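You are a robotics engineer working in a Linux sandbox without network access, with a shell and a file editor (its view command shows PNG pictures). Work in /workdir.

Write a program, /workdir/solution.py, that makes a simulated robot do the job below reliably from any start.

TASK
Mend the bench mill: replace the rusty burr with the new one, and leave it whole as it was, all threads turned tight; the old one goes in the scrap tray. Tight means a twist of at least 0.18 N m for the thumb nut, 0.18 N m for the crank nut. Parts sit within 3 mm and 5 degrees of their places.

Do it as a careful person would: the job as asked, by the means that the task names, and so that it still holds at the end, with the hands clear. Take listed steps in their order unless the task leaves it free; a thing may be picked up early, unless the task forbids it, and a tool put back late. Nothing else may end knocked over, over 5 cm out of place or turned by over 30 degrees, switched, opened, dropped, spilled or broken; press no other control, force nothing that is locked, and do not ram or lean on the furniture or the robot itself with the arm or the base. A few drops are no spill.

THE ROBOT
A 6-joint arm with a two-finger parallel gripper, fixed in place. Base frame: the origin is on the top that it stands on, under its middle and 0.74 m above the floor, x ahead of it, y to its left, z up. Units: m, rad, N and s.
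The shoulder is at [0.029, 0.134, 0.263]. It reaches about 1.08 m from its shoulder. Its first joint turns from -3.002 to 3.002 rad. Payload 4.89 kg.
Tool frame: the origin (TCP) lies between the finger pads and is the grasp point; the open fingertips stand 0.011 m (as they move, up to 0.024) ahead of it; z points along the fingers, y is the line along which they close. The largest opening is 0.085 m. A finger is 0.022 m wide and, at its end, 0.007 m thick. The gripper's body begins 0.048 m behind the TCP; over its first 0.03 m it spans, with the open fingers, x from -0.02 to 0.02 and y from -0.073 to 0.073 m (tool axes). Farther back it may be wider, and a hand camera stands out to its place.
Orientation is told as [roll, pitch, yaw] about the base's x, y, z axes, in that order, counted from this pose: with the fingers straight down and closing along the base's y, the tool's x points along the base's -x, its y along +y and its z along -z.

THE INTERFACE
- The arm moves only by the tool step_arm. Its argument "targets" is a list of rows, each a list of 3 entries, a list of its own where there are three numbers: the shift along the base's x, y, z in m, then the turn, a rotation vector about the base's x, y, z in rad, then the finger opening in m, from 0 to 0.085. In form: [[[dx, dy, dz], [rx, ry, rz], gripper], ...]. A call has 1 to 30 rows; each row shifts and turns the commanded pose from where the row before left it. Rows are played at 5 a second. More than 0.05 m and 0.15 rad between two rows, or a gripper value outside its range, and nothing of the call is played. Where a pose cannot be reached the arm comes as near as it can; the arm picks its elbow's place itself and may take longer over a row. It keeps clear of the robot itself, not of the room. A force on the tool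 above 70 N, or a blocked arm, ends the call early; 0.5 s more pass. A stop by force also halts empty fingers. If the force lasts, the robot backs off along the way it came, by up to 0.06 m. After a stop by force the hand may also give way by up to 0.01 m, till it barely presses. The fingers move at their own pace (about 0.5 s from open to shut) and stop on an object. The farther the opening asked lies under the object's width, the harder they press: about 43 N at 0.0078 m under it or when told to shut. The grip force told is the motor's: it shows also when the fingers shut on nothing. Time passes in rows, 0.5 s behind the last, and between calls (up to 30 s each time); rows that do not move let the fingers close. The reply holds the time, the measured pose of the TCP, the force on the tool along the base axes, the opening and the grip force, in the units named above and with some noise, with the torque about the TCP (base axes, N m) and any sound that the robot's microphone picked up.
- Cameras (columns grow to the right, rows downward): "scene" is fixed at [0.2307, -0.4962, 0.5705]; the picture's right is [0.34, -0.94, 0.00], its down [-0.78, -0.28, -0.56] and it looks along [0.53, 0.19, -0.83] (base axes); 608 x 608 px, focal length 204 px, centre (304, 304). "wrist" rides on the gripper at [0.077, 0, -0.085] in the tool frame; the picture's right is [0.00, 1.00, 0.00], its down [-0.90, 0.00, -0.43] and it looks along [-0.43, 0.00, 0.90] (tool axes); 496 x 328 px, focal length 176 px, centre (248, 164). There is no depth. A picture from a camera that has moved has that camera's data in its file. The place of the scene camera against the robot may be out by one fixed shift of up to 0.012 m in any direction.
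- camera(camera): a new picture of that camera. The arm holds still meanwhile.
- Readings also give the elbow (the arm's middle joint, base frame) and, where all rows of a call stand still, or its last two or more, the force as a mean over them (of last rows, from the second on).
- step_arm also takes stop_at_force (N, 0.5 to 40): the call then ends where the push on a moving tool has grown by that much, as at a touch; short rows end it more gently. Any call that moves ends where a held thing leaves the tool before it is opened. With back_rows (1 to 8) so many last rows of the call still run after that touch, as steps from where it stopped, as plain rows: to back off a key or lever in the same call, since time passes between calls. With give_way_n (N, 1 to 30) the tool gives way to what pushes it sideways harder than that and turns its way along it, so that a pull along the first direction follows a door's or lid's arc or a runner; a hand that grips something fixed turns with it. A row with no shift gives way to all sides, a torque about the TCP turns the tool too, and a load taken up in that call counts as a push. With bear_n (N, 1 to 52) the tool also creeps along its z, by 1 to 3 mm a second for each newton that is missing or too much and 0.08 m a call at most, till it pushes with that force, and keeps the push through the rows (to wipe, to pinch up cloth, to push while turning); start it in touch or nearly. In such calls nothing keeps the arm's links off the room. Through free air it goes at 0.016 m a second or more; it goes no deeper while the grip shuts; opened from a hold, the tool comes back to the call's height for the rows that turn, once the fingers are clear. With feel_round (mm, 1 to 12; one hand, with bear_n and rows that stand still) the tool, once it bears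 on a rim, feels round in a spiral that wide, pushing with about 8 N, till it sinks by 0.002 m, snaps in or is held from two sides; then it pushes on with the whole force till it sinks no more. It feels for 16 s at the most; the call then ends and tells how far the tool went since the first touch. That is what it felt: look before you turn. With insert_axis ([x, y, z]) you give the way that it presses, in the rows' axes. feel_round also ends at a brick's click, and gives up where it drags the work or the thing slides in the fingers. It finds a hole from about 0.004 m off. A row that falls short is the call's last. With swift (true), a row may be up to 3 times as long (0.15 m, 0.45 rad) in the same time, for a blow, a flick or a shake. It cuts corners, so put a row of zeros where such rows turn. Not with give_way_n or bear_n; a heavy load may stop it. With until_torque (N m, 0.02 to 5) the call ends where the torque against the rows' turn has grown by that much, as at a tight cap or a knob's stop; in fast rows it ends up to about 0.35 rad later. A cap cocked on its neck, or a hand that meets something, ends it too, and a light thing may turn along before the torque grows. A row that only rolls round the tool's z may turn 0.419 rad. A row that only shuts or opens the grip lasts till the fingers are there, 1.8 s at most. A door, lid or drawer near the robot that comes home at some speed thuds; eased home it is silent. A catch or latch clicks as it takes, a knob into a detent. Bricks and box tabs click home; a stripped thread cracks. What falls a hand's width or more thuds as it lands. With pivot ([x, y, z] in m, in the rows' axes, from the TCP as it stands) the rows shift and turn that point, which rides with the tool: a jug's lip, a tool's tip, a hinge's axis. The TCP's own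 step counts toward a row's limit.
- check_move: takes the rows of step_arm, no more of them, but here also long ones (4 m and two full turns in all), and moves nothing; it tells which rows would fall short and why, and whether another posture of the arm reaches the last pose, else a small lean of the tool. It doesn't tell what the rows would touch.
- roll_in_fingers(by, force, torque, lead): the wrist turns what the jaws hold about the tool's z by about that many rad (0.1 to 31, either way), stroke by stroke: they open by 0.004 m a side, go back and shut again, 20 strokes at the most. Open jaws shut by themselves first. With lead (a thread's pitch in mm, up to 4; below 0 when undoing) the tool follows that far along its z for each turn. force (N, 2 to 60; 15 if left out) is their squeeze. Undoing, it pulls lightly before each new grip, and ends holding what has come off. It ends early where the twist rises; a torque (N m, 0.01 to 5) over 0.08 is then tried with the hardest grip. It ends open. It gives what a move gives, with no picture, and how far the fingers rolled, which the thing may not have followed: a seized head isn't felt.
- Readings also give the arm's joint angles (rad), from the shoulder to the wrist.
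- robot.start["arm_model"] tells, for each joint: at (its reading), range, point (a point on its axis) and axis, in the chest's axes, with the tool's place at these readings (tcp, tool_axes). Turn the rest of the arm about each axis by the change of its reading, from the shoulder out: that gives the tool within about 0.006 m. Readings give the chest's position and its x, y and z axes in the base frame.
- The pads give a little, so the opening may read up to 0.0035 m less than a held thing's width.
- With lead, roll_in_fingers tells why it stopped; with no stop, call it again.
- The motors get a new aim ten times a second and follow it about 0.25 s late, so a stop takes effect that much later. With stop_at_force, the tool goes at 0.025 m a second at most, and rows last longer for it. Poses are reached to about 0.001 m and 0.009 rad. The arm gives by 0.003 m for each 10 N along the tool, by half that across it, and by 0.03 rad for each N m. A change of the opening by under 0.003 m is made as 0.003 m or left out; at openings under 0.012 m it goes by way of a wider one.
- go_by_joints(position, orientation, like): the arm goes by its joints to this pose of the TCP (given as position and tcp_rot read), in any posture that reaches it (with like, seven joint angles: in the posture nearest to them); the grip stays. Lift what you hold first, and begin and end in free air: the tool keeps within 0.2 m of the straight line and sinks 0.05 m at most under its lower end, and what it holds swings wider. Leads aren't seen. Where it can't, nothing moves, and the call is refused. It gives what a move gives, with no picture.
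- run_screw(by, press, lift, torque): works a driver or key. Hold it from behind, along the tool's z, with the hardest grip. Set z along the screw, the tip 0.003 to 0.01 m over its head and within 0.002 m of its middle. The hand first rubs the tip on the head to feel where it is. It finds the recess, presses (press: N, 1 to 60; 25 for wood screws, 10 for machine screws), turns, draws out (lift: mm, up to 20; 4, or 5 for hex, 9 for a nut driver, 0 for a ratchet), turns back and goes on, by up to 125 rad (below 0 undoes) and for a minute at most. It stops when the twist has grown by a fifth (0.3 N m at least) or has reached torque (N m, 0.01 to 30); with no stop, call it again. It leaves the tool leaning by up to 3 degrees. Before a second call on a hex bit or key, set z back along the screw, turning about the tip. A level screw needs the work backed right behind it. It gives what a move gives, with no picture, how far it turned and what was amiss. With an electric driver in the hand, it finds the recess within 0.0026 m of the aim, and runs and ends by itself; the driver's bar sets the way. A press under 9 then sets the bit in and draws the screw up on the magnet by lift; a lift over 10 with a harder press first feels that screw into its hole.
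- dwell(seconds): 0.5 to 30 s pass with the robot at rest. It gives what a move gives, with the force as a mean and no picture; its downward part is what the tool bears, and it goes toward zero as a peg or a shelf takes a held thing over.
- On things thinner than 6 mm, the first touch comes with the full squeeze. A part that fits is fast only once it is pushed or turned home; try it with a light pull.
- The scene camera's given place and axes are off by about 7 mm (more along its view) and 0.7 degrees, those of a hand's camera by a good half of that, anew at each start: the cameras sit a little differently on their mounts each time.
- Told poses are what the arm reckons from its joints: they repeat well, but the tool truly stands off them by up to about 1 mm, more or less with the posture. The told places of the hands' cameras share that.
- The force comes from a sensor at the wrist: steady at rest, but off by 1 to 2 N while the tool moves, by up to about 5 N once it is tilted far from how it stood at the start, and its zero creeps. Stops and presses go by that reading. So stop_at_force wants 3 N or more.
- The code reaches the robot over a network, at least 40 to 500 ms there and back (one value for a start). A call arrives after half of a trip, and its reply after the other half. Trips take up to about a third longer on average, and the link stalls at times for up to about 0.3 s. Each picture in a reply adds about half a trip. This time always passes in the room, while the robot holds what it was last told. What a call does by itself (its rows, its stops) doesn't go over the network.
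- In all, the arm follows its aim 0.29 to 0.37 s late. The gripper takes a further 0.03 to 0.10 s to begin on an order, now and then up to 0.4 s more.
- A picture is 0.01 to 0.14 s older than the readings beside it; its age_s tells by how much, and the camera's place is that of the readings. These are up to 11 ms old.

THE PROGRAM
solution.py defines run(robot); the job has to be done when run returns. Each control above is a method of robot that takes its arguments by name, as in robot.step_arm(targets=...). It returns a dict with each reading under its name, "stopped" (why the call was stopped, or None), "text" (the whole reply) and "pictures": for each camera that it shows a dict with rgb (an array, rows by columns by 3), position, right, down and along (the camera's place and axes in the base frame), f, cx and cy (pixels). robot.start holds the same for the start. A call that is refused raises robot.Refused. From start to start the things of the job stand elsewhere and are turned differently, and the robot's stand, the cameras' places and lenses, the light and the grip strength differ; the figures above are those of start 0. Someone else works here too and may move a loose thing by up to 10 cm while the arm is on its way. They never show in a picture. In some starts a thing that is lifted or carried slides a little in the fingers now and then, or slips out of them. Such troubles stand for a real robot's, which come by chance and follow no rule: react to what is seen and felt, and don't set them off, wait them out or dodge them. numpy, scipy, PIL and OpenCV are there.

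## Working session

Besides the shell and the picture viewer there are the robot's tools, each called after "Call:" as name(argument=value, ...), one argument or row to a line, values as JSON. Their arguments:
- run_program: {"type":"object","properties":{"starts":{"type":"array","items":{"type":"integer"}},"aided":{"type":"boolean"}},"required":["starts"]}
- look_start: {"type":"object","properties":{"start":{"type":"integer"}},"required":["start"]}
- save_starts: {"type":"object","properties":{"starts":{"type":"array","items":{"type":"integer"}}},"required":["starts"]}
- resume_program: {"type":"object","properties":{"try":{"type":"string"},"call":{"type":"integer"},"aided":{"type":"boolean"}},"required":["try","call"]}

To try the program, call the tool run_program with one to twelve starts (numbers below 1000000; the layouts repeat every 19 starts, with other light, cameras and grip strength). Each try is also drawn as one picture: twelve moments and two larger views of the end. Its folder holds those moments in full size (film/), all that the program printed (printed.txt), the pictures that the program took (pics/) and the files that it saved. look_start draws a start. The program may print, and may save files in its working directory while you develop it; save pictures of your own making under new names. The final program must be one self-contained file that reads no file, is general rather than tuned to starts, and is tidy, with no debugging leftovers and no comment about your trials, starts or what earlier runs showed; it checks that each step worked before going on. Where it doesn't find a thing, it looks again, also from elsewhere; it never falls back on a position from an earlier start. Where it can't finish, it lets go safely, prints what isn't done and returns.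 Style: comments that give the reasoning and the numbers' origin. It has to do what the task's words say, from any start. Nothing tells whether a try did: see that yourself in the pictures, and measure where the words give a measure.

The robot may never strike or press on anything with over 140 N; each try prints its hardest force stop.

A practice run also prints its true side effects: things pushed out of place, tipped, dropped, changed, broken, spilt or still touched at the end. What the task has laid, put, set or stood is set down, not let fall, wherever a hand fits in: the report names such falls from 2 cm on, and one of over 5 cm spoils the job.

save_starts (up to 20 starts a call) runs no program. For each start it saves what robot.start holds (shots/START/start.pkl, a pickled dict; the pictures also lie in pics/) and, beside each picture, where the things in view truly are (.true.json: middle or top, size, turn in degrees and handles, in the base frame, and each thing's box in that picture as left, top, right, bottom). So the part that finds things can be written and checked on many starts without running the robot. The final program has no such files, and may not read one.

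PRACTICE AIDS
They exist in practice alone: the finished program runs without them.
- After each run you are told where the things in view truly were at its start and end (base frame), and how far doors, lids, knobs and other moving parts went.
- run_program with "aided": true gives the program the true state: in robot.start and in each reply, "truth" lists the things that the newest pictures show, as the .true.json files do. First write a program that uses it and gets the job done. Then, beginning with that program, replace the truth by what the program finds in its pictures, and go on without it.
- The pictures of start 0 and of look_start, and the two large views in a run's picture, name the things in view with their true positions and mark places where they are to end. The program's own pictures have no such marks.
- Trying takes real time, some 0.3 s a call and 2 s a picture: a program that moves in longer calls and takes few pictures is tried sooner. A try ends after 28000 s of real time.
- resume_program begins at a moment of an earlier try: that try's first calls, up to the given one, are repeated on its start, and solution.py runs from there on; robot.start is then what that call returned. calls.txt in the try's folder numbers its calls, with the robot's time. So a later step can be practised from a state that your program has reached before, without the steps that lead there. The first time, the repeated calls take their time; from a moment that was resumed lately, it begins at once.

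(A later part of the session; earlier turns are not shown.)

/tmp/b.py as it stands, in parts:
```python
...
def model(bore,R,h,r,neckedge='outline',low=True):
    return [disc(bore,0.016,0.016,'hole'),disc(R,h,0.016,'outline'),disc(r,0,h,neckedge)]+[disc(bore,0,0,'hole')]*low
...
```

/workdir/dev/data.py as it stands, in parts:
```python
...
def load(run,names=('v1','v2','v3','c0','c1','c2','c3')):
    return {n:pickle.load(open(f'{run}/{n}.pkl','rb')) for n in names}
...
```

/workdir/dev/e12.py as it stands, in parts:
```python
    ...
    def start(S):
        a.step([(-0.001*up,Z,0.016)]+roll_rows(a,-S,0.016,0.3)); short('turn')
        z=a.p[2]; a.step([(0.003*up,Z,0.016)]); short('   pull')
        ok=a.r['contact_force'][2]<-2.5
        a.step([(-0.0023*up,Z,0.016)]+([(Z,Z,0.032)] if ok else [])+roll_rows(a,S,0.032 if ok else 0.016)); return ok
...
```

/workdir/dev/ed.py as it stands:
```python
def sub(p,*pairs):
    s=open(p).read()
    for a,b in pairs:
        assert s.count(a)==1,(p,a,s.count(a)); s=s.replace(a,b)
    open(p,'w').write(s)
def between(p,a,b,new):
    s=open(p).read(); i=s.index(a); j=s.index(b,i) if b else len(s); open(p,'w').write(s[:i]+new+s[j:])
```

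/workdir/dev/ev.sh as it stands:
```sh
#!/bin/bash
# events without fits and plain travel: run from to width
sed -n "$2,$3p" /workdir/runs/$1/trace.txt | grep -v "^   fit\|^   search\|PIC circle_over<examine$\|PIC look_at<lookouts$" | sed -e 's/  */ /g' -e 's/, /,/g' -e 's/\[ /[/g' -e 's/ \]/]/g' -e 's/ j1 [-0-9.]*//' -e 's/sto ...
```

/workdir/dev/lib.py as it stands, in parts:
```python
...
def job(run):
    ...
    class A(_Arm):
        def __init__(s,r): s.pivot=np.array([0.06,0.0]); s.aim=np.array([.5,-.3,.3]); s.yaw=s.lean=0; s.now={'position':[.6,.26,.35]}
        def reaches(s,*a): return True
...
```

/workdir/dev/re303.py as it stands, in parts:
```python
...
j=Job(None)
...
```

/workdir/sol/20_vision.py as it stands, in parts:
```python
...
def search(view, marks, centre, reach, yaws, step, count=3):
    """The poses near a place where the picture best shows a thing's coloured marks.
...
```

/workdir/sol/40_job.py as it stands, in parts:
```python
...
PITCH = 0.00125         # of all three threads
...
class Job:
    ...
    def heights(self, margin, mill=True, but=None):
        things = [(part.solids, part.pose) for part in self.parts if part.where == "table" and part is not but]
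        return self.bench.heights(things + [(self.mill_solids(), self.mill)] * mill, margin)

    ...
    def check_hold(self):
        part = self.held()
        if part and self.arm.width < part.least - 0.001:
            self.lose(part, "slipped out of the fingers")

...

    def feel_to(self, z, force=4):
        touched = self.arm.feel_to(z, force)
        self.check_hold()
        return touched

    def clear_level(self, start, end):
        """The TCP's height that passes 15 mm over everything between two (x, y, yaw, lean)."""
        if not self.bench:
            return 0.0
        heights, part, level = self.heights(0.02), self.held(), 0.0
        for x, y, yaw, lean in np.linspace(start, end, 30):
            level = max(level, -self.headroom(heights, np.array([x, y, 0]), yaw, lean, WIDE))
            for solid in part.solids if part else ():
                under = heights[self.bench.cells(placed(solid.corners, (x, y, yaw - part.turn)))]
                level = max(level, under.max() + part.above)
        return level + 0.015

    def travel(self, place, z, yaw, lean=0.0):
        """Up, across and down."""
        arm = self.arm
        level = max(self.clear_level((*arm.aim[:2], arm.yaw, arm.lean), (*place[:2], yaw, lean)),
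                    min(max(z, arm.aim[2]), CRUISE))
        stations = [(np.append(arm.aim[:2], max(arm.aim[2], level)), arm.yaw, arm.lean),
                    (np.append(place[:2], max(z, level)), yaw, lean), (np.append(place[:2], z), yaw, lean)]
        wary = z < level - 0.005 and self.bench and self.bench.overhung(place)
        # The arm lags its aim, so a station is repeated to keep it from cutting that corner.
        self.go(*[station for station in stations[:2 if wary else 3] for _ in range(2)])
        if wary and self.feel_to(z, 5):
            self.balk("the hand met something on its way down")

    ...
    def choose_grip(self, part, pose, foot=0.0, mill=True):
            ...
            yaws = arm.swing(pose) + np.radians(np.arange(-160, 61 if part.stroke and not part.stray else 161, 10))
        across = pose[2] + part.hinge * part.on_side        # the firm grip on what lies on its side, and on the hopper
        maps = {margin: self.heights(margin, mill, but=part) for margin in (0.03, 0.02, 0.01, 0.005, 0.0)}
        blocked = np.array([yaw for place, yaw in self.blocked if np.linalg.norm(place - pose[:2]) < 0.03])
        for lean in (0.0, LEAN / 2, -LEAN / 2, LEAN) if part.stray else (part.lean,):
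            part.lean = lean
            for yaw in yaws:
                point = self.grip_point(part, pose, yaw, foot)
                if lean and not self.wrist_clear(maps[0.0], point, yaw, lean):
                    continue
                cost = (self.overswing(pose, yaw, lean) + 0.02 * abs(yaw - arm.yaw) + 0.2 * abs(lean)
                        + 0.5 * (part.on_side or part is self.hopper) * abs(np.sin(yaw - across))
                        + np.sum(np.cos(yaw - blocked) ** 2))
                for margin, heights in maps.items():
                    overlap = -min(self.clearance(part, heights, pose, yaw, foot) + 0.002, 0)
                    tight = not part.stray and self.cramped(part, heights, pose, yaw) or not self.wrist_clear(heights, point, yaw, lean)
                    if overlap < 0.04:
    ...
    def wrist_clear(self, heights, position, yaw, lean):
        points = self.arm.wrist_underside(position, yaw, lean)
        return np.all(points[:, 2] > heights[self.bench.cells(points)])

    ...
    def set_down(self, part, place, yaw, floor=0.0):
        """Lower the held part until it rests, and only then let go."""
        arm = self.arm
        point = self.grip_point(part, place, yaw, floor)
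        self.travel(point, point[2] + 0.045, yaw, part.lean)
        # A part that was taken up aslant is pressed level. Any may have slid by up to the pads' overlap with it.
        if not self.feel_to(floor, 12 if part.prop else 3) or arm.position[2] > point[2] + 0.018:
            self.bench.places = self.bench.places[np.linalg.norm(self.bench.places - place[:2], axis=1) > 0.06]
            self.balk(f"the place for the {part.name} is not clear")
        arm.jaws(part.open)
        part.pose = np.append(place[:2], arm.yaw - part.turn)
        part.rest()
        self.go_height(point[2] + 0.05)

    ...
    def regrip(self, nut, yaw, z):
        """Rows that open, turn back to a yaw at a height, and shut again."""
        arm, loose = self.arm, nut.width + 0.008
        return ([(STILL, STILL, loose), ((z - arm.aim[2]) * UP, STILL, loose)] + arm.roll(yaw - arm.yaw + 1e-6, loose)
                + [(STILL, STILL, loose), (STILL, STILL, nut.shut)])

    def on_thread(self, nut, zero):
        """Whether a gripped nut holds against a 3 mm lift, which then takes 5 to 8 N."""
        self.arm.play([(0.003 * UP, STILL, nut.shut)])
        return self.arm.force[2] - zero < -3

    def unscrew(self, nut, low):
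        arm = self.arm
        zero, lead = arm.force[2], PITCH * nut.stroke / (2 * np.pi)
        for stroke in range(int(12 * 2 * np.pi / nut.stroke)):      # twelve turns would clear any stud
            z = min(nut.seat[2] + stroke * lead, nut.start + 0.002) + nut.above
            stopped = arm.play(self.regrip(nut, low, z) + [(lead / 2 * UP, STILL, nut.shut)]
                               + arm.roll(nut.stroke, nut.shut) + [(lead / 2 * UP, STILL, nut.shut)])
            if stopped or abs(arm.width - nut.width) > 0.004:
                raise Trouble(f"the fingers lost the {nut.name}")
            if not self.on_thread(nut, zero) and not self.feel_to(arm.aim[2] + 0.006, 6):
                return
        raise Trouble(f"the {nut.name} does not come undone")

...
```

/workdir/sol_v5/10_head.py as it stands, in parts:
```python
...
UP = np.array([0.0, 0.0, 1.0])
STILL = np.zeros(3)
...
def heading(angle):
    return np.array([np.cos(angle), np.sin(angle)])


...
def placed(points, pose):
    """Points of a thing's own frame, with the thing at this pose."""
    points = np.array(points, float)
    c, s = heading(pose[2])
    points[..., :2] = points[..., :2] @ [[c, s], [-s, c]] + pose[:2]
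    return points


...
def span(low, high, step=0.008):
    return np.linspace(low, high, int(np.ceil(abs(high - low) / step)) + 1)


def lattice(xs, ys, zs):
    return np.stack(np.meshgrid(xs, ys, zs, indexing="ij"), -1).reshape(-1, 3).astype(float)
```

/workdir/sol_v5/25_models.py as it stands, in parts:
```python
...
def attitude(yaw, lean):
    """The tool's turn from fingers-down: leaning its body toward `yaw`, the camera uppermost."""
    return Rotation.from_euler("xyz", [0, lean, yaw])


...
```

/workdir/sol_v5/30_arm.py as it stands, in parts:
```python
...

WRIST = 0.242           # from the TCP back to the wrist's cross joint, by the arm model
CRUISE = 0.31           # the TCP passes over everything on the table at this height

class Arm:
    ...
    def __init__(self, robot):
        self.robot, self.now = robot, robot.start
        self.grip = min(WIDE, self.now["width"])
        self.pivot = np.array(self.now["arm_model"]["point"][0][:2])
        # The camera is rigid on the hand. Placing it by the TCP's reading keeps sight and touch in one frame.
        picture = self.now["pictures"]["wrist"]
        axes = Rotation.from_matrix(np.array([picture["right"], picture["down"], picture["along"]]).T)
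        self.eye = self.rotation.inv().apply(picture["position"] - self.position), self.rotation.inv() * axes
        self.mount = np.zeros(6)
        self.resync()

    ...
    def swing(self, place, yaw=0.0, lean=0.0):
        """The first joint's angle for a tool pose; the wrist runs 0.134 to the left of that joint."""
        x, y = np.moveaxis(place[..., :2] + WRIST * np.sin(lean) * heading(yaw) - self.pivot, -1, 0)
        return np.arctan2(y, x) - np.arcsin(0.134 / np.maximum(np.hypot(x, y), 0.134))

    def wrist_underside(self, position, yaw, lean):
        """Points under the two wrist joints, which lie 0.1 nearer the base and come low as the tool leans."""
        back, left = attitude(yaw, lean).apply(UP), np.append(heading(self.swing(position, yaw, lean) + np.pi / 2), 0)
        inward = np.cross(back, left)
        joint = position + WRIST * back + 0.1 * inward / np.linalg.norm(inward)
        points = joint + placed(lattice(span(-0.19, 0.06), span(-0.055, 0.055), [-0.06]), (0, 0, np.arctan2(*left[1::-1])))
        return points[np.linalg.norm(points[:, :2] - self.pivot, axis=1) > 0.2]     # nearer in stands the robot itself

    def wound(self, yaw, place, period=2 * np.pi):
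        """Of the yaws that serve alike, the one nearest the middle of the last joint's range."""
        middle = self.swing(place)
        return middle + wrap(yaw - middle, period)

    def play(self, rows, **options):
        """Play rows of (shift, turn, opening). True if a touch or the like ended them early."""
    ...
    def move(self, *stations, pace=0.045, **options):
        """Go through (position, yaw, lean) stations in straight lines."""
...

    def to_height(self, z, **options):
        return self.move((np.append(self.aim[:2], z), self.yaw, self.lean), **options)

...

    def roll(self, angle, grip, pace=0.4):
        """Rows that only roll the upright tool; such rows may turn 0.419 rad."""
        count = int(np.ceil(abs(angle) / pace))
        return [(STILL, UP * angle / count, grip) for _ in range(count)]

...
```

```bash
cd /workdir && grep -n "^#48[3-9] \|^#49[0-6] " runs/042_start105/trace.txt | sed -e 's/  */ /g' | cut -c1-330 | sed -n '1,4p;8,14p'; grep -n "^==" runs/042_start105/trace.txt | sed -n '17,40p' | tr '\n' ' '; echo; n=$(grep -n "nowhere" runs/042_start105/trace.txt | tail -1 | cut -d: -f1);  dev/ev.sh 042_start105 $((n-3)) $((n+60)) 130 | head -14; grep -n -B3 -A6 "does not come undone" runs/042_start105/trace.txt | sed -e 's/  */ /g' | cut -c1-150
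```

```text
1890:#485 1184.2 go<travel [ 833.2 -393.9 65.5] [0.001, 0.864, 1.049] F [-3.0, -2.0, 0.4] Mz 0.21 w 0.0404 j1 -0.415 
1891:#486 1189.0 feel_to<feel_to [ 835.4 -395.5 51.5] [-0.028, 0.862, 1.024] F [-2.7, -1.5, -0.5] Mz 0.18 w 0.0404 j1 -0.415 stop_at_force stopped in row 14: the arm was blocked (upper arm on something outside); the commanded pos 
1892:#487 1190.3 grasp<tip_over [ 835.8 -395.8 52.6] [-0.03, 0.862, 1.023] F [-2.5, -1.9, -0.6] Mz 0.14 w 0.0068 j1 -0.415 
1894:#488 1191.7 recover<persist [ 836. -395.9 53.2] [-0.033, 0.862, 1.021] F [-2.4, -2.1, -0.9] Mz 0.12 w 0.0208 j1 -0.415 
1899:#492 1199.8 go<travel [ 831.9 -394.7 300.3] [-0.003, 0.864, 1.025] F [-2.6, -2.2, -1.1] Mz 0.13 w 0.0848 j1 -0.417 
1900:#493 1200.9 go<travel [ 830.9 -394.8 299.9] [-0.005, 0.862, 1.016] F [-3.2, -2.6, -0.1] Mz 0.17 w 0.0848 j1 -0.417 
1902:#494 1202.5 go<travel [ 828.9 -394.1 309. ] [-0.005, 0.864, 1.018] F [-3.1, -1.8, -0.1] Mz 0.19 w 0.0848 j1 -0.417 
1904:#495 1204.0 go<travel [ 828.2 -394. 309.8] [-0.005, 0.864, 1.018] F [-3.2, -2.6, -0.4] Mz 0.16 w 0.0848 j1 -0.417 
1905:#496 1205.1 go<travel [ 826.8 -393.8 309.9] [-0.007, 0.864, 1.009] F [-2.5, -2.0, -0.4] Mz 0.14 w 0.0848 j1 -0.419 
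1981:== recover 1983:== take_off crank nut 1984:== take_off crank 1985:== take_off thumb nut 2098:== take_off thumb nut 2250:== take_off hopper 2266:== take_off crank nut 2267:== take_off crank 2268:== take_off thumb nut 3242:== take_off thumb nut 3243:== take_off hopper 3244:== scrap rusty burr 3249:== put_on new burr 3293:== put_on hopper 3327:== screw_on thumb nut 3417:== screw_on thumb nut 3507:== put_on crank 3540:== screw_on crank nut 3604:== crank_error 3614:== scrap rusty burr 3618:== withdraw 
!! TROUBLE the arm did not get to where it was sent
#601 1352.7 go<travel [730.8 -345.8 324.1] [-0.002,0.566,0.213] F [0.5,-1.9,0.5] Mz -0.13 w 0.0848 
!! TROUBLE the arm did not get to where it was sent
!! TROUBLE the thumb nut is nowhere to be seen
!! TROUBLE eight tries at a step failed
== take_off thumb nut
#602 1356.9 go<travel [361.4 -331.7 249.5] [-0.002,-0.001,-0.438] F [-0.1,-0.1,1.6] Mz 0.02 w 0.0848 
#603 PIC hover<take_off
#604 1359.5 go<reach_in [361.5 -331.7 249.5] [-0.002,-0.002,0.347] F [-0.5,0.1,1.2] Mz 0.02 w 0.0396 
#605 1366.4 feel_to<feel_to [361.3 -331.7 160.4] [-0.002,-0.002,0.347] F [0.0,-0.2,1.8] Mz 0.02 w 0.0396  
#606 1369.3 feel_to<feel_to [361.2 -331.5 130.3] [-0.002,-0.002,0.347] F [-0.7,-0.4,1.3] Mz 0.02 w 0.0396  
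#607 1370.7 feel_axis<take_off [361.2 -331.6 130.3] [-0.002,-0.002,0.347] F [-0.5,-0.4,1.4] Mz 0.03 w 0.0396 
#608 1372.0 grasp<feel_axis [361.7 -332.9 131.] [-0.005,-0.002,0.349] F [1.3,-3.9,1.4] Mz 0.07 w 0.0256 
#609 1373.5 feel_axis<take_off [362.2 -333.4 130.6] [-0.005,-0.002,0.349] F [0.2,-0.4,1.4] Mz 0.02 w 0.0404 
2206-#708 1675.3 on_thread<unscrew [ 362.3 -331.6 138.7] [-0.005, -0.002, 0.352] F [1.0, 3.1, -6.5] Mz 0.01 w 0.024 j1 -1.136 
2207-#709 1680.2 unscrew<take_off [ 362.2 -331.7 138.9] [-0.004, -0.002, 0.351] F [0.3, 5.3, 2.0] Mz -0.05 w 0.024 j1 -1.136 
2208-#710 1681.4 on_thread<unscrew [ 362.2 -331.7 138.9] [-0.004, -0.004, 0.351] F [1.4, 2.8, -6.3] Mz -0.01 w 0.024 j1 -1.136 
2209:!! TROUBLE the thumb nut does not come undone
2210-#711 1683.1 recover<persist [ 362.2 -331.6 138.9] [-0.005, -0.003, 0.354] F [-0.1, -0.1, 1.3] Mz -0.02 w 0.0384 j1 -1.136 
2211-#712 1686.0 feel_to<feel_to [ 362. -332.9 172. ] [-0.005, -0.002, 0.346] F [-0.4, 0.4, 0.9] Mz -0.02 w 0.0384 j1 -1.138 stop_at_force 
2212-#713 1687.3 go<go_height [ 362.3 -332.9 249.6] [-0.005, -0.004, 0.346] F [0.0, 0.2, 1.0] Mz -0.03 w 0.0384 j1 -1.138 
2213-#714 1690.9 go<travel [ 363.4 -334.3 249.9] [-0.002, 0.0, -0.442] F [0.0, -0.1, 1.0] Mz -0.02 w 0.0853 j1 -1.134 
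2214-#715 PIC hover<take_off ('bench mill', [0.426, -0.362, 0.089], -25.0, 0) ('grinding cone', [0.426, -0.362, 0.086], -25.0, 0) ('burr', [0.427, -0.
2215- fit hover<take_off [ 426.9 -363.6 334.9] -> [ 427.09 -363.56 334.82] 0.91 
```

View /workdir/runs/042_start105/film.png

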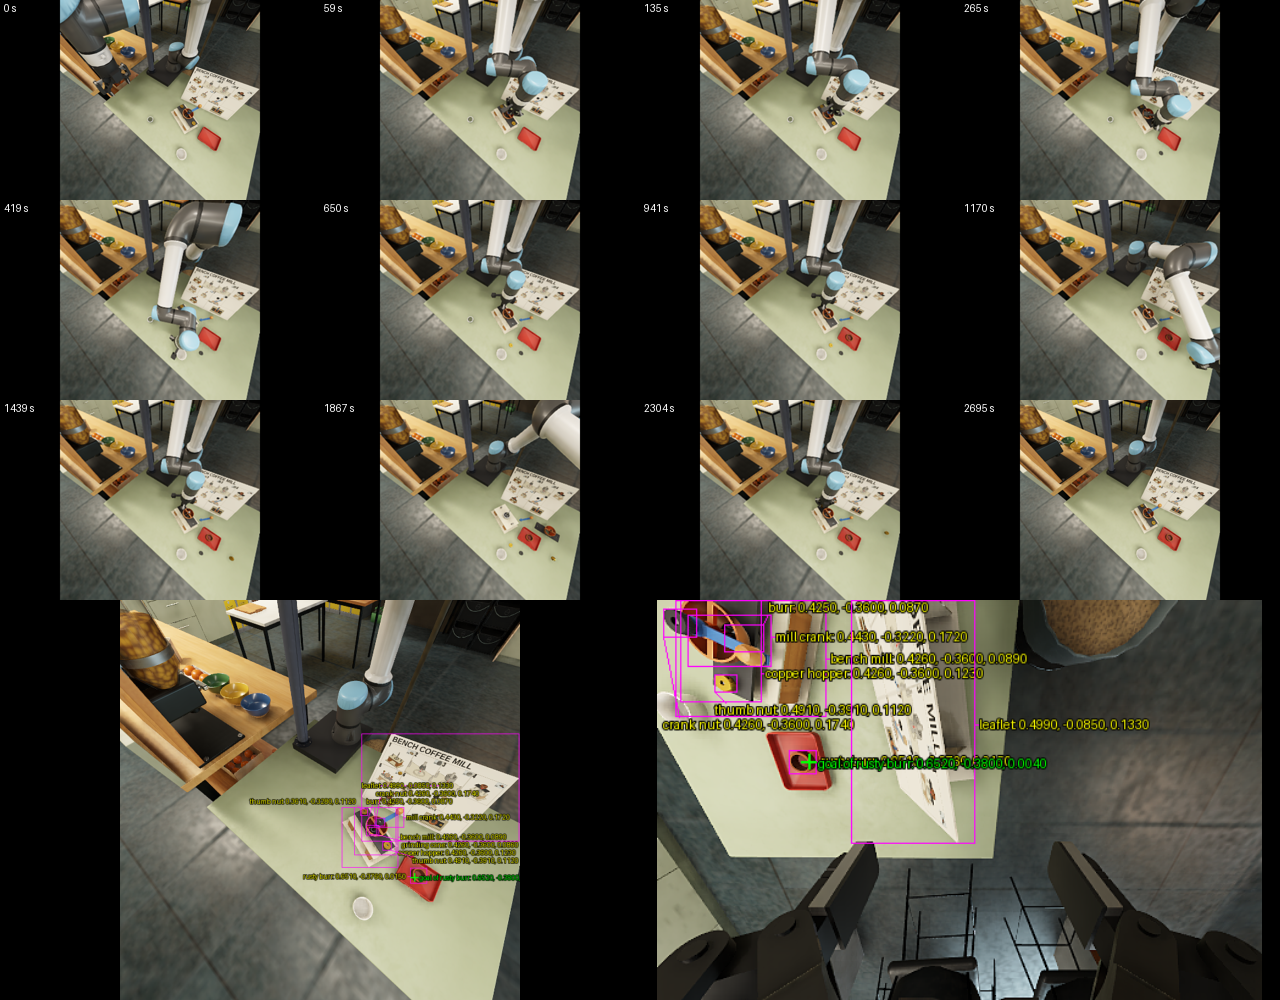

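```bash
cd /workdir && dev/ev.sh 042_start105 2108 2209 110 | awk 'NR<16 || NR%12==0' ; echo; dev/ev.sh 042_start105 2214 2250 110 | sed -n '4,20p'; python3 - <<'E'
import pickle,numpy as np
d=pickle.load(open('/workdir/runs/042_start105/p0002.pkl','rb'))['arm']; print({k:v for k,v in d.items() if k.startswith(('chest','elbow'))})
s=pickle.load(open('/workdir/shots/'+sorted(__import__('os').listdir('/workdir/shots'))[0]+'/start.pkl','rb')); print(np.round(s['arm_model']['point'],3), s['chest position'])
E
```

```text
#610 1375.5 feel_axis<take_off [362.5 -333.1 130.3] [-0.005,-0.006,-1.225] F [-0.4,0.0,0.8] Mz 0.01 w 0.0404 
#611 1376.8 grasp<feel_axis [362.3 -333.2 130.4] [0.0,-0.003,-1.223] F [0.3,-0.2,0.7] Mz 0.15 w 0.0256 
#612 1378.3 feel_axis<take_off [362.3 -333.2 130.4] [0.0,-0.003,-1.222] F [-0.4,-0.1,1.0] Mz 0.01 w 0.0404 
#613 1381.8 unscrew<take_off [361.6 -332.7 130.] [0.003,-0.004,0.342] F [-0.1,1.9,1.4] Mz -0.14 w 0.0256 
#614 1382.9 on_thread<unscrew [361.6 -332.7 130.] [0.005,-0.002,0.345] F [-2.0,2.7,-5.8] Mz -0.01 w 0.0256 
#615 1387.9 unscrew<take_off [362.7 -332.3 130.5] [0.001,0.0,0.347] F [-0.3,3.5,1.7] Mz -0.17 w 0.0256 
#616 1389.0 on_thread<unscrew [362.6 -332.3 130.5] [0.0,-0.002,0.351] F [3.6,0.3,-7.5] Mz -0.02 w 0.0256 
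#617 1393.9 unscrew<take_off [362.3 -332.4 130.5] [0.002,-0.002,0.339] F [-0.1,1.4,1.0] Mz -0.13 w 0.0256 
#618 1395.0 on_thread<unscrew [362.3 -332.4 130.5] [0.005,-0.002,0.342] F [-1.2,1.3,-11.7] Mz -0.01 w 0.0256 
#619 1400.2 unscrew<take_off [362.3 -332.4 130.6] [0.005,-0.004,0.342] F [-0.8,2.5,1.3] Mz -0.17 w 0.0256 
#620 1401.4 on_thread<unscrew [362.3 -332.4 130.6] [0.005,-0.003,0.346] F [1.3,2.4,-8.9] Mz -0.01 w 0.0256 
#621 1406.7 unscrew<take_off [362.4 -332.3 130.6] [0.003,0.002,0.348] F [-1.1,2.8,0.6] Mz -0.16 w 0.0256 
#622 1407.8 on_thread<unscrew [362.4 -332.3 130.7] [0.005,0.0,0.351] F [2.0,1.8,-9.3] Mz -0.02 w 0.0256 
#623 1412.8 unscrew<take_off [361.6 -332.7 130.7] [0.003,-0.002,0.337] F [-0.6,1.3,1.0] Mz -0.17 w 0.0256 
#624 1413.9 on_thread<unscrew [361.7 -332.7 130.7] [0.005,-0.001,0.34] F [-2.1,2.0,-7.5] Mz -0.01 w 0.0256 
#633 1440.2 on_thread<unscrew [362.2 -332.4 133.3] [0.002,-0.003,0.349] F [-2.1,2.8,-6.3] Mz -0.06 w 0.0256 
#645 1478.7 on_thread<unscrew [362. -332.4 135.2] [0.007,0.0,0.34] F [-2.1,3.3,-4.0] Mz -0.12 w 0.026 
#657 1516.6 unscrew<take_off [362.2 -332. 136.9] [0.0,0.0,0.341] F [-1.5,2.0,1.0] Mz -0.29 w 0.026 
#669 1554.9 unscrew<take_off [361.6 -332.3 138.5] [-0.002,0.0,0.342] F [0.1,3.8,1.2] Mz -0.31 w 0.026 
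#681 1591.8 unscrew<take_off [362.7 -331.6 139.6] [0.0,-0.002,0.351] F [2.2,4.9,4.4] Mz -0.02 w 0.024 
#693 1629.6 unscrew<take_off [362.6 -331.8 139.2] [0.0,0.0,0.354] F [0.1,6.3,1.8] Mz -0.03 w 0.024 
#705 1668.1 unscrew<take_off [362.3 -331.7 138.5] [-0.002,0.0,0.351] F [0.3,6.1,0.9] Mz -0.04 w 0.024 

#718 1703.2 feel_to<feel_to [363.1 -334. 131.] [-0.002,0.002,0.347] F [0.0,0.4,1.8] Mz 0.02 w 0.0404  
#719 1704.6 feel_axis<take_off [363. -333.9 130.9] [-0.002,0.002,0.347] F [-0.2,0.3,1.8] Mz 0.0 w 0.0404 
#720 1706.1 grasp<feel_axis [362.4 -332. 130.5] [0.005,0.002,0.347] F [-1.7,7.5,3.2] Mz 0.01 w 0.0236 
#721 1708.0 feel_axis<take_off [362.2 -333.1 130.1] [-0.002,-0.002,0.347] F [0.3,0.3,1.3] Mz 0.0 w 0.04 
#722 1709.9 feel_axis<take_off [362.5 -333.2 130.3] [-0.003,0.002,-1.227] F [0.3,-0.4,1.9] Mz -0.01 w 0.04 
#723 1711.2 grasp<feel_axis [361.8 -333.5 130.4] [-0.005,0.0,-1.227] F [-2.1,-2.2,1.4] Mz 0.0 w 0.024 
#724 1712.8 feel_axis<take_off [361.8 -333.6 130.4] [-0.005,0.0,-1.227] F [1.0,0.2,1.2] Mz 0.01 w 0.04 
#725 1714.7 feel_axis<take_off [361.8 -333.4 130.3] [-0.004,0.001,0.347] F [0.0,-0.5,1.0] Mz -0.01 w 0.04 
#726 1716.8 grasp<feel_axis [361.3 -332. 130.6] [0.0,0.002,0.346] F [-1.8,2.7,2.4] Mz -0.03 w 0.0236 
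#727 1718.3 feel_axis<take_off [362.1 -332.8 130.2] [0.0,0.002,0.346] F [0.1,0.1,1.4] Mz -0.01 w 0.0396 
#728 1720.3 feel_axis<take_off [362.1 -332.8 130.2] [-0.001,-0.002,-1.222] F [0.6,0.1,1.3] Mz 0.0 w 0.0396 
#729 1721.6 grasp<feel_axis [361.7 -332.9 130.3] [-0.001,-0.002,-1.222] F [-0.1,0.6,0.7] Mz 0.01 w 0.0236 
#730 1723.1 feel_axis<take_off [361.7 -332.9 130.3] [-0.001,-0.002,-1.222] F [0.3,0.5,0.6] Mz 0.0 w 0.04 
#731 1726.5 unscrew<take_off [362.5 -331.6 130.8] [0.0,0.0,0.349] F [1.2,5.0,1.8] Mz -0.03 w 0.0236 
#732 1727.6 on_thread<unscrew [362.4 -331.6 130.8] [0.0,0.0,0.351] F [2.3,2.5,-6.6] Mz -0.03 w 0.0236 
#733 1732.5 unscrew<take_off [362.8 -331.4 131.2] [-0.003,0.004,0.354] F [2.7,3.4,1.8] Mz -0.02 w 0.024 
#734 1733.6 on_thread<unscrew [362.8 -331.4 131.2] [-0.003,0.004,0.354] F [1.8,2.1,-6.2] Mz -0.02 w 0.024 
{'elbow': [0.071, 0.0039, 0.6882], 'chest position': [0.0, 0.0001, 0.263], 'chest axes': [[1.0, 0.0, 0.0], [0.0, 1.0, 0.0], [0.0, 0.0, 1.0]]}
[[0.06  0.    0.   ]
 [0.029 0.134 0.   ]
 [0.029 0.134 0.   ]
 [0.164 0.031 0.411]
 [0.538 0.118 0.332]
 [0.509 0.242 0.332]
 [0.607 0.265 0.232]] [-0.0001, -0.0, 0.2631]
```

```bash
cd /workdir && grep -n "to_height\|arm.feel_to\|wrist_underside\|wrist_clear" sol/*.py | cut -c1-110 && python3 - <<'E'
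exec(open('/workdir/dev/ed.py').read())
P='sol/30_arm.py'
sub(P,
("""WRIST = 0.242           # from the TCP back to the wrist's cross joint, by the arm model
""","""# The arm's lengths are those of its model.
UPPER, FORE = 0.425, 0.392
WRIST = 0.242           # from the TCP back to the wrist's cross joint
ASIDE = 0.134           # the upper arm and the wrist run so far to the left of the first joint
"""),
("""        self.pivot = np.array(self.now["arm_model"]["point"][0][:2])
""","""        self.pivot = np.array(self.now["arm_model"]["point"][0][:2])
        self.shoulder = np.array([0, ASIDE, self.now["chest position"][2]])     # in the arm's own plane
"""),
('''        """The first joint's angle for a tool pose; the wrist runs 0.134 to the left of that joint."""''','''        """The first joint's angle for a tool pose."""'''),
("np.arcsin(0.134 / np.maximum(np.hypot(x, y), 0.134))","np.arcsin(ASIDE / np.maximum(np.hypot(x, y), ASIDE))"))
between(P,"    def wrist_underside(","    def wound(",'''    def wrist_joint(self, position, yaw, lean):
        """The arm's plane as a pose, and in it the first wrist joint, 0.1 nearer the base than the cross joint."""
        swing = self.swing(position, yaw, lean)
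        back = attitude(yaw - swing, lean).apply(UP)
        inward = np.cross(back, [0, 1, 0])
        tool = placed(position - np.append(self.pivot, 0), (0, 0, -swing))
        return np.append(self.pivot, swing), tool + WRIST * back + 0.1 * inward / np.linalg.norm(inward)

    def underside(self, position, yaw, lean):
        """Points under the links. The wrist comes low as the tool leans, the rest as the arm stretches."""
        plane, joint = self.wrist_joint(position, yaw, lean)
        ahead, _, rise = joint - self.shoulder
        far = np.hypot(ahead, rise)
        slope = np.arctan2(rise, ahead) + np.arccos(min((far ** 2 + UPPER ** 2 - FORE ** 2) / (2 * far * UPPER), 1))
        elbow = self.shoulder + UPPER * np.array([np.cos(slope), 0, np.sin(slope)])
        # The links are about 0.1 thick. The shoulder's own sweep cannot be helped, so that end is left out.
        links = np.vstack([np.linspace(self.shoulder, elbow, 25)[10:], np.linspace(elbow, joint, 25) - [0, ASIDE, 0]])
        links = (links[:, None] + lattice([0], span(-0.05, 0.05), [-0.05])).reshape(-1, 3)
        points = placed(np.vstack([links, joint + lattice(span(-0.055, 0.055), span(-0.19, 0.06), [-0.06])]), plane)
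        return points[np.linalg.norm(points[:, :2] - self.pivot, axis=1) > 0.2]     # nearer in stands the robot itself

    def drawn_in(self, position, yaw, lean):
        """This pose, or one so much nearer the base that the arm stays 20 mm short of straight."""
        plane, joint = self.wrist_joint(position, yaw, lean)
        ahead, _, rise = joint - self.shoulder
        excess = ahead - np.sqrt((UPPER + FORE - 0.02) ** 2 - rise ** 2)
        return position - max(excess, 0) * np.append(heading(plane[2]), 0), yaw, lean

''')
between(P,"    def to_height(","    def roll(","")
P='sol/40_job.py'
between(P,"    def feel_to(self, z, force=4):","    def clear_level(",'''    def feel_to(self, z, force=4, pace=0.003, over=None):
        """Go up or down until something pushes back. True if it did."""
        arm = self.arm
        end = np.append((arm.aim if over is None else over)[:2], z)
        touched = arm.move((end, arm.yaw, arm.lean), pace=pace, stop_at_force=force)
        self.check_hold()
        return touched

''')
sub(P,
("""        stations = [(np.append(arm.aim[:2], max(arm.aim[2], level)), arm.yaw, arm.lean),
                    (np.append(place[:2], max(z, level)), yaw, lean), (np.append(place[:2], z), yaw, lean)]
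""","""        stations = [arm.drawn_in(np.append(arm.aim[:2], max(arm.aim[2], level)), arm.yaw, arm.lean),
                    arm.drawn_in(np.append(place[:2], max(z, level)), yaw, lean), (np.append(place[:2], z), yaw, lean)]
"""),
("if wary and self.feel_to(z, 5):","if wary and self.feel_to(z, 5, over=place):"),
("self.arm.wrist_underside(position, yaw, lean)","self.arm.underside(position, yaw, lean)"),
("""        # A part that was taken up aslant is pressed level. Any may have slid by up to the pads' overlap with it.
        if not self.feel_to(floor, 12 if part.prop else 3) or""","""        # A part that was taken up aslant is pressed level. Any may have slid by up to the pads' overlap with it.
        # The fingertips may land first, which makes a hard touch, so the pace is half the usual.
        if not self.feel_to(floor, 12 if part.prop else 3, 0.0015) or"""),
("""        zero, lead = arm.force[2], PITCH * nut.stroke / (2 * np.pi)
        for stroke in range(int(12 * 2 * np.pi / nut.stroke)):      # twelve turns would clear any stud
            z = min(nut.seat[2] + stroke * lead, nut.start + 0.002) + nut.above
            stopped = arm.play(self.regrip(nut, low, z) + [(lead / 2 * UP, STILL, nut.shut)]
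""","""        zero, lead, foot = arm.force[2], PITCH * nut.stroke / (2 * np.pi), nut.seat[2]
        for _ in range(int(12 * 2 * np.pi / nut.stroke)):      # twelve turns would clear any stud
            stopped = arm.play(self.regrip(nut, low, foot + nut.above) + [(lead / 2 * UP, STILL, nut.shut)]
"""),
("""            if not self.on_thread(nut, zero) and not self.feel_to(arm.aim[2] + 0.006, 6):
                return
""","""            if self.on_thread(nut, zero):
                foot = min(foot + lead, nut.start + 0.002)
            elif foot < nut.start - 0.002:      # free so early, it sits higher than it was gripped
                foot = nut.start
            elif not self.feel_to(arm.aim[2] + 0.006, 6):
                return
"""))
s=open(P).read().replace("wrist_clear","arm_clear"); open(P,'w').write(s)
E
sed -i "s/s.pivot=np.array(\[0.06,0.0\]);/s.pivot=np.array([0.06,0.0]); s.shoulder=np.array([0,.134,.263]);/" dev/lib.py dev/re303.py
cat > /tmp/t.py <<'E'
exec(open('/workdir/dev/re303.py').read())
np.set_printoptions(precision=3,suppress=True)
a=j.arm
print('stuck',a.drawn_in(np.array([.8319,-.3947,.3003]),1.025,.864), a.drawn_in(np.array([.8349,-.3955,.25]),1.025,.864))
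err=[]
for f in sorted(glob.glob('/workdir/runs/042_start105/p*.pkl'))[::4]:
    d=pickle.load(open(f,'rb'))['arm']; p=np.array(d['position']); _,l,y=d['tcp_rot']
    plane,joint=a.wrist_joint(p,y,l); ahead,_,rise=joint-a.shoulder; far=np.hypot(ahead,rise)
    sl=np.arctan2(rise,ahead)+np.arccos(min((far**2+UPPER**2-FORE**2)/(2*far*UPPER),1))
    err.append(placed(np.array([UPPER*np.cos(sl),0.007,.263+UPPER*np.sin(sl)]),plane)-d['elbow'])
print('elbow err',np.abs(err).max(0))
J=job('042_start105'); H=J.heights(0.01,mill=False); print(J.crowded)
for z in (.03,.05,.07,.1,.15): print(z,J.arm_clear(H,np.array([.835,-.3955,z]),1.025,.864),end='; ')
# how nominal strokes end: grip height at the last stroke
import re
for r in glob.glob('/workdir/runs/04[12]*/trace.txt'):
    L=open(r).read().split('\n'); out=[]
    for i,l in enumerate(L):
        if 'on_thread<unscrew' in l and 'feel_to' in L[i+1]: out.append(re.search(r'\[([^\]]*)\]',L[i-1])[1].split()[2])
    print(out)
E
python3 /tmp/t.py
```

```text
sol/30_arm.py:39:    def wrist_underside(self, position, yaw, lean):
sol/30_arm.py:94:    def to_height(self, z, **options):
sol/30_arm.py:99:        return self.to_height(z, pace=0.003, stop_at_force=force)
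sol/40_job.py:132:        touched = self.arm.feel_to(z, force)
sol/40_job.py:413:                if lean and not self.wrist_clear(maps[0.0], point, yaw, lean):
sol/40_job.py:420:                    tight = not part.stray and self.cramped(part, heights, pose, yaw) or not
sol/40_job.py:429:    def wrist_clear(self, heights, position, yaw, lean):
sol/40_job.py:430:        points = self.arm.wrist_underside(position, yaw, lean)
sol/40_job.py:450:            if (all(self.wrist_clear(heights, *end) and self.headroom(heights, *end, part.op
sol/40_job.py:485:                            and self.wrist_clear(heights, point, yaw, part.lean)
stuck (array([ 0.812, -0.386,  0.3  ]), 1.025, 0.864) (array([ 0.823, -0.39 ,  0.25 ]), 1.025, 0.864)
elbow err [0.001 0.001 0.001]
True
0.03 False; 0.05 False; 0.07 False; 0.1 False; 0.15 True; ['200.4', '138.2', '138.1']
['201.', '138.3', '138.1']
['200.3', '137.8', '137.8', '130.3']
['200.4', '137.7', '138.1']
['201.1', '138.2', '137.8']
['201.2', '137.8', '137.7']
['200.5', '138.2', '130.3', '137.7']
['201.3', '138.3', '138.2']
['201.5', '138.2', '138.2', '132.8', '135.8', '132.1']
['200.5', '138.', '138.1']
```

```bash
cd /workdir && python3 - <<'E'
exec(open('/workdir/dev/ed.py').read())
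sub('sol/40_job.py',("""                foot = nut.start
""","""                arm.play([(-0.003 * UP, STILL, nut.shut)])
                foot = nut.start
"""))
E
dev/build.sh; rm -rf sol_v6; cp -r sol sol_v6
```

```text
1601 solution.py
```

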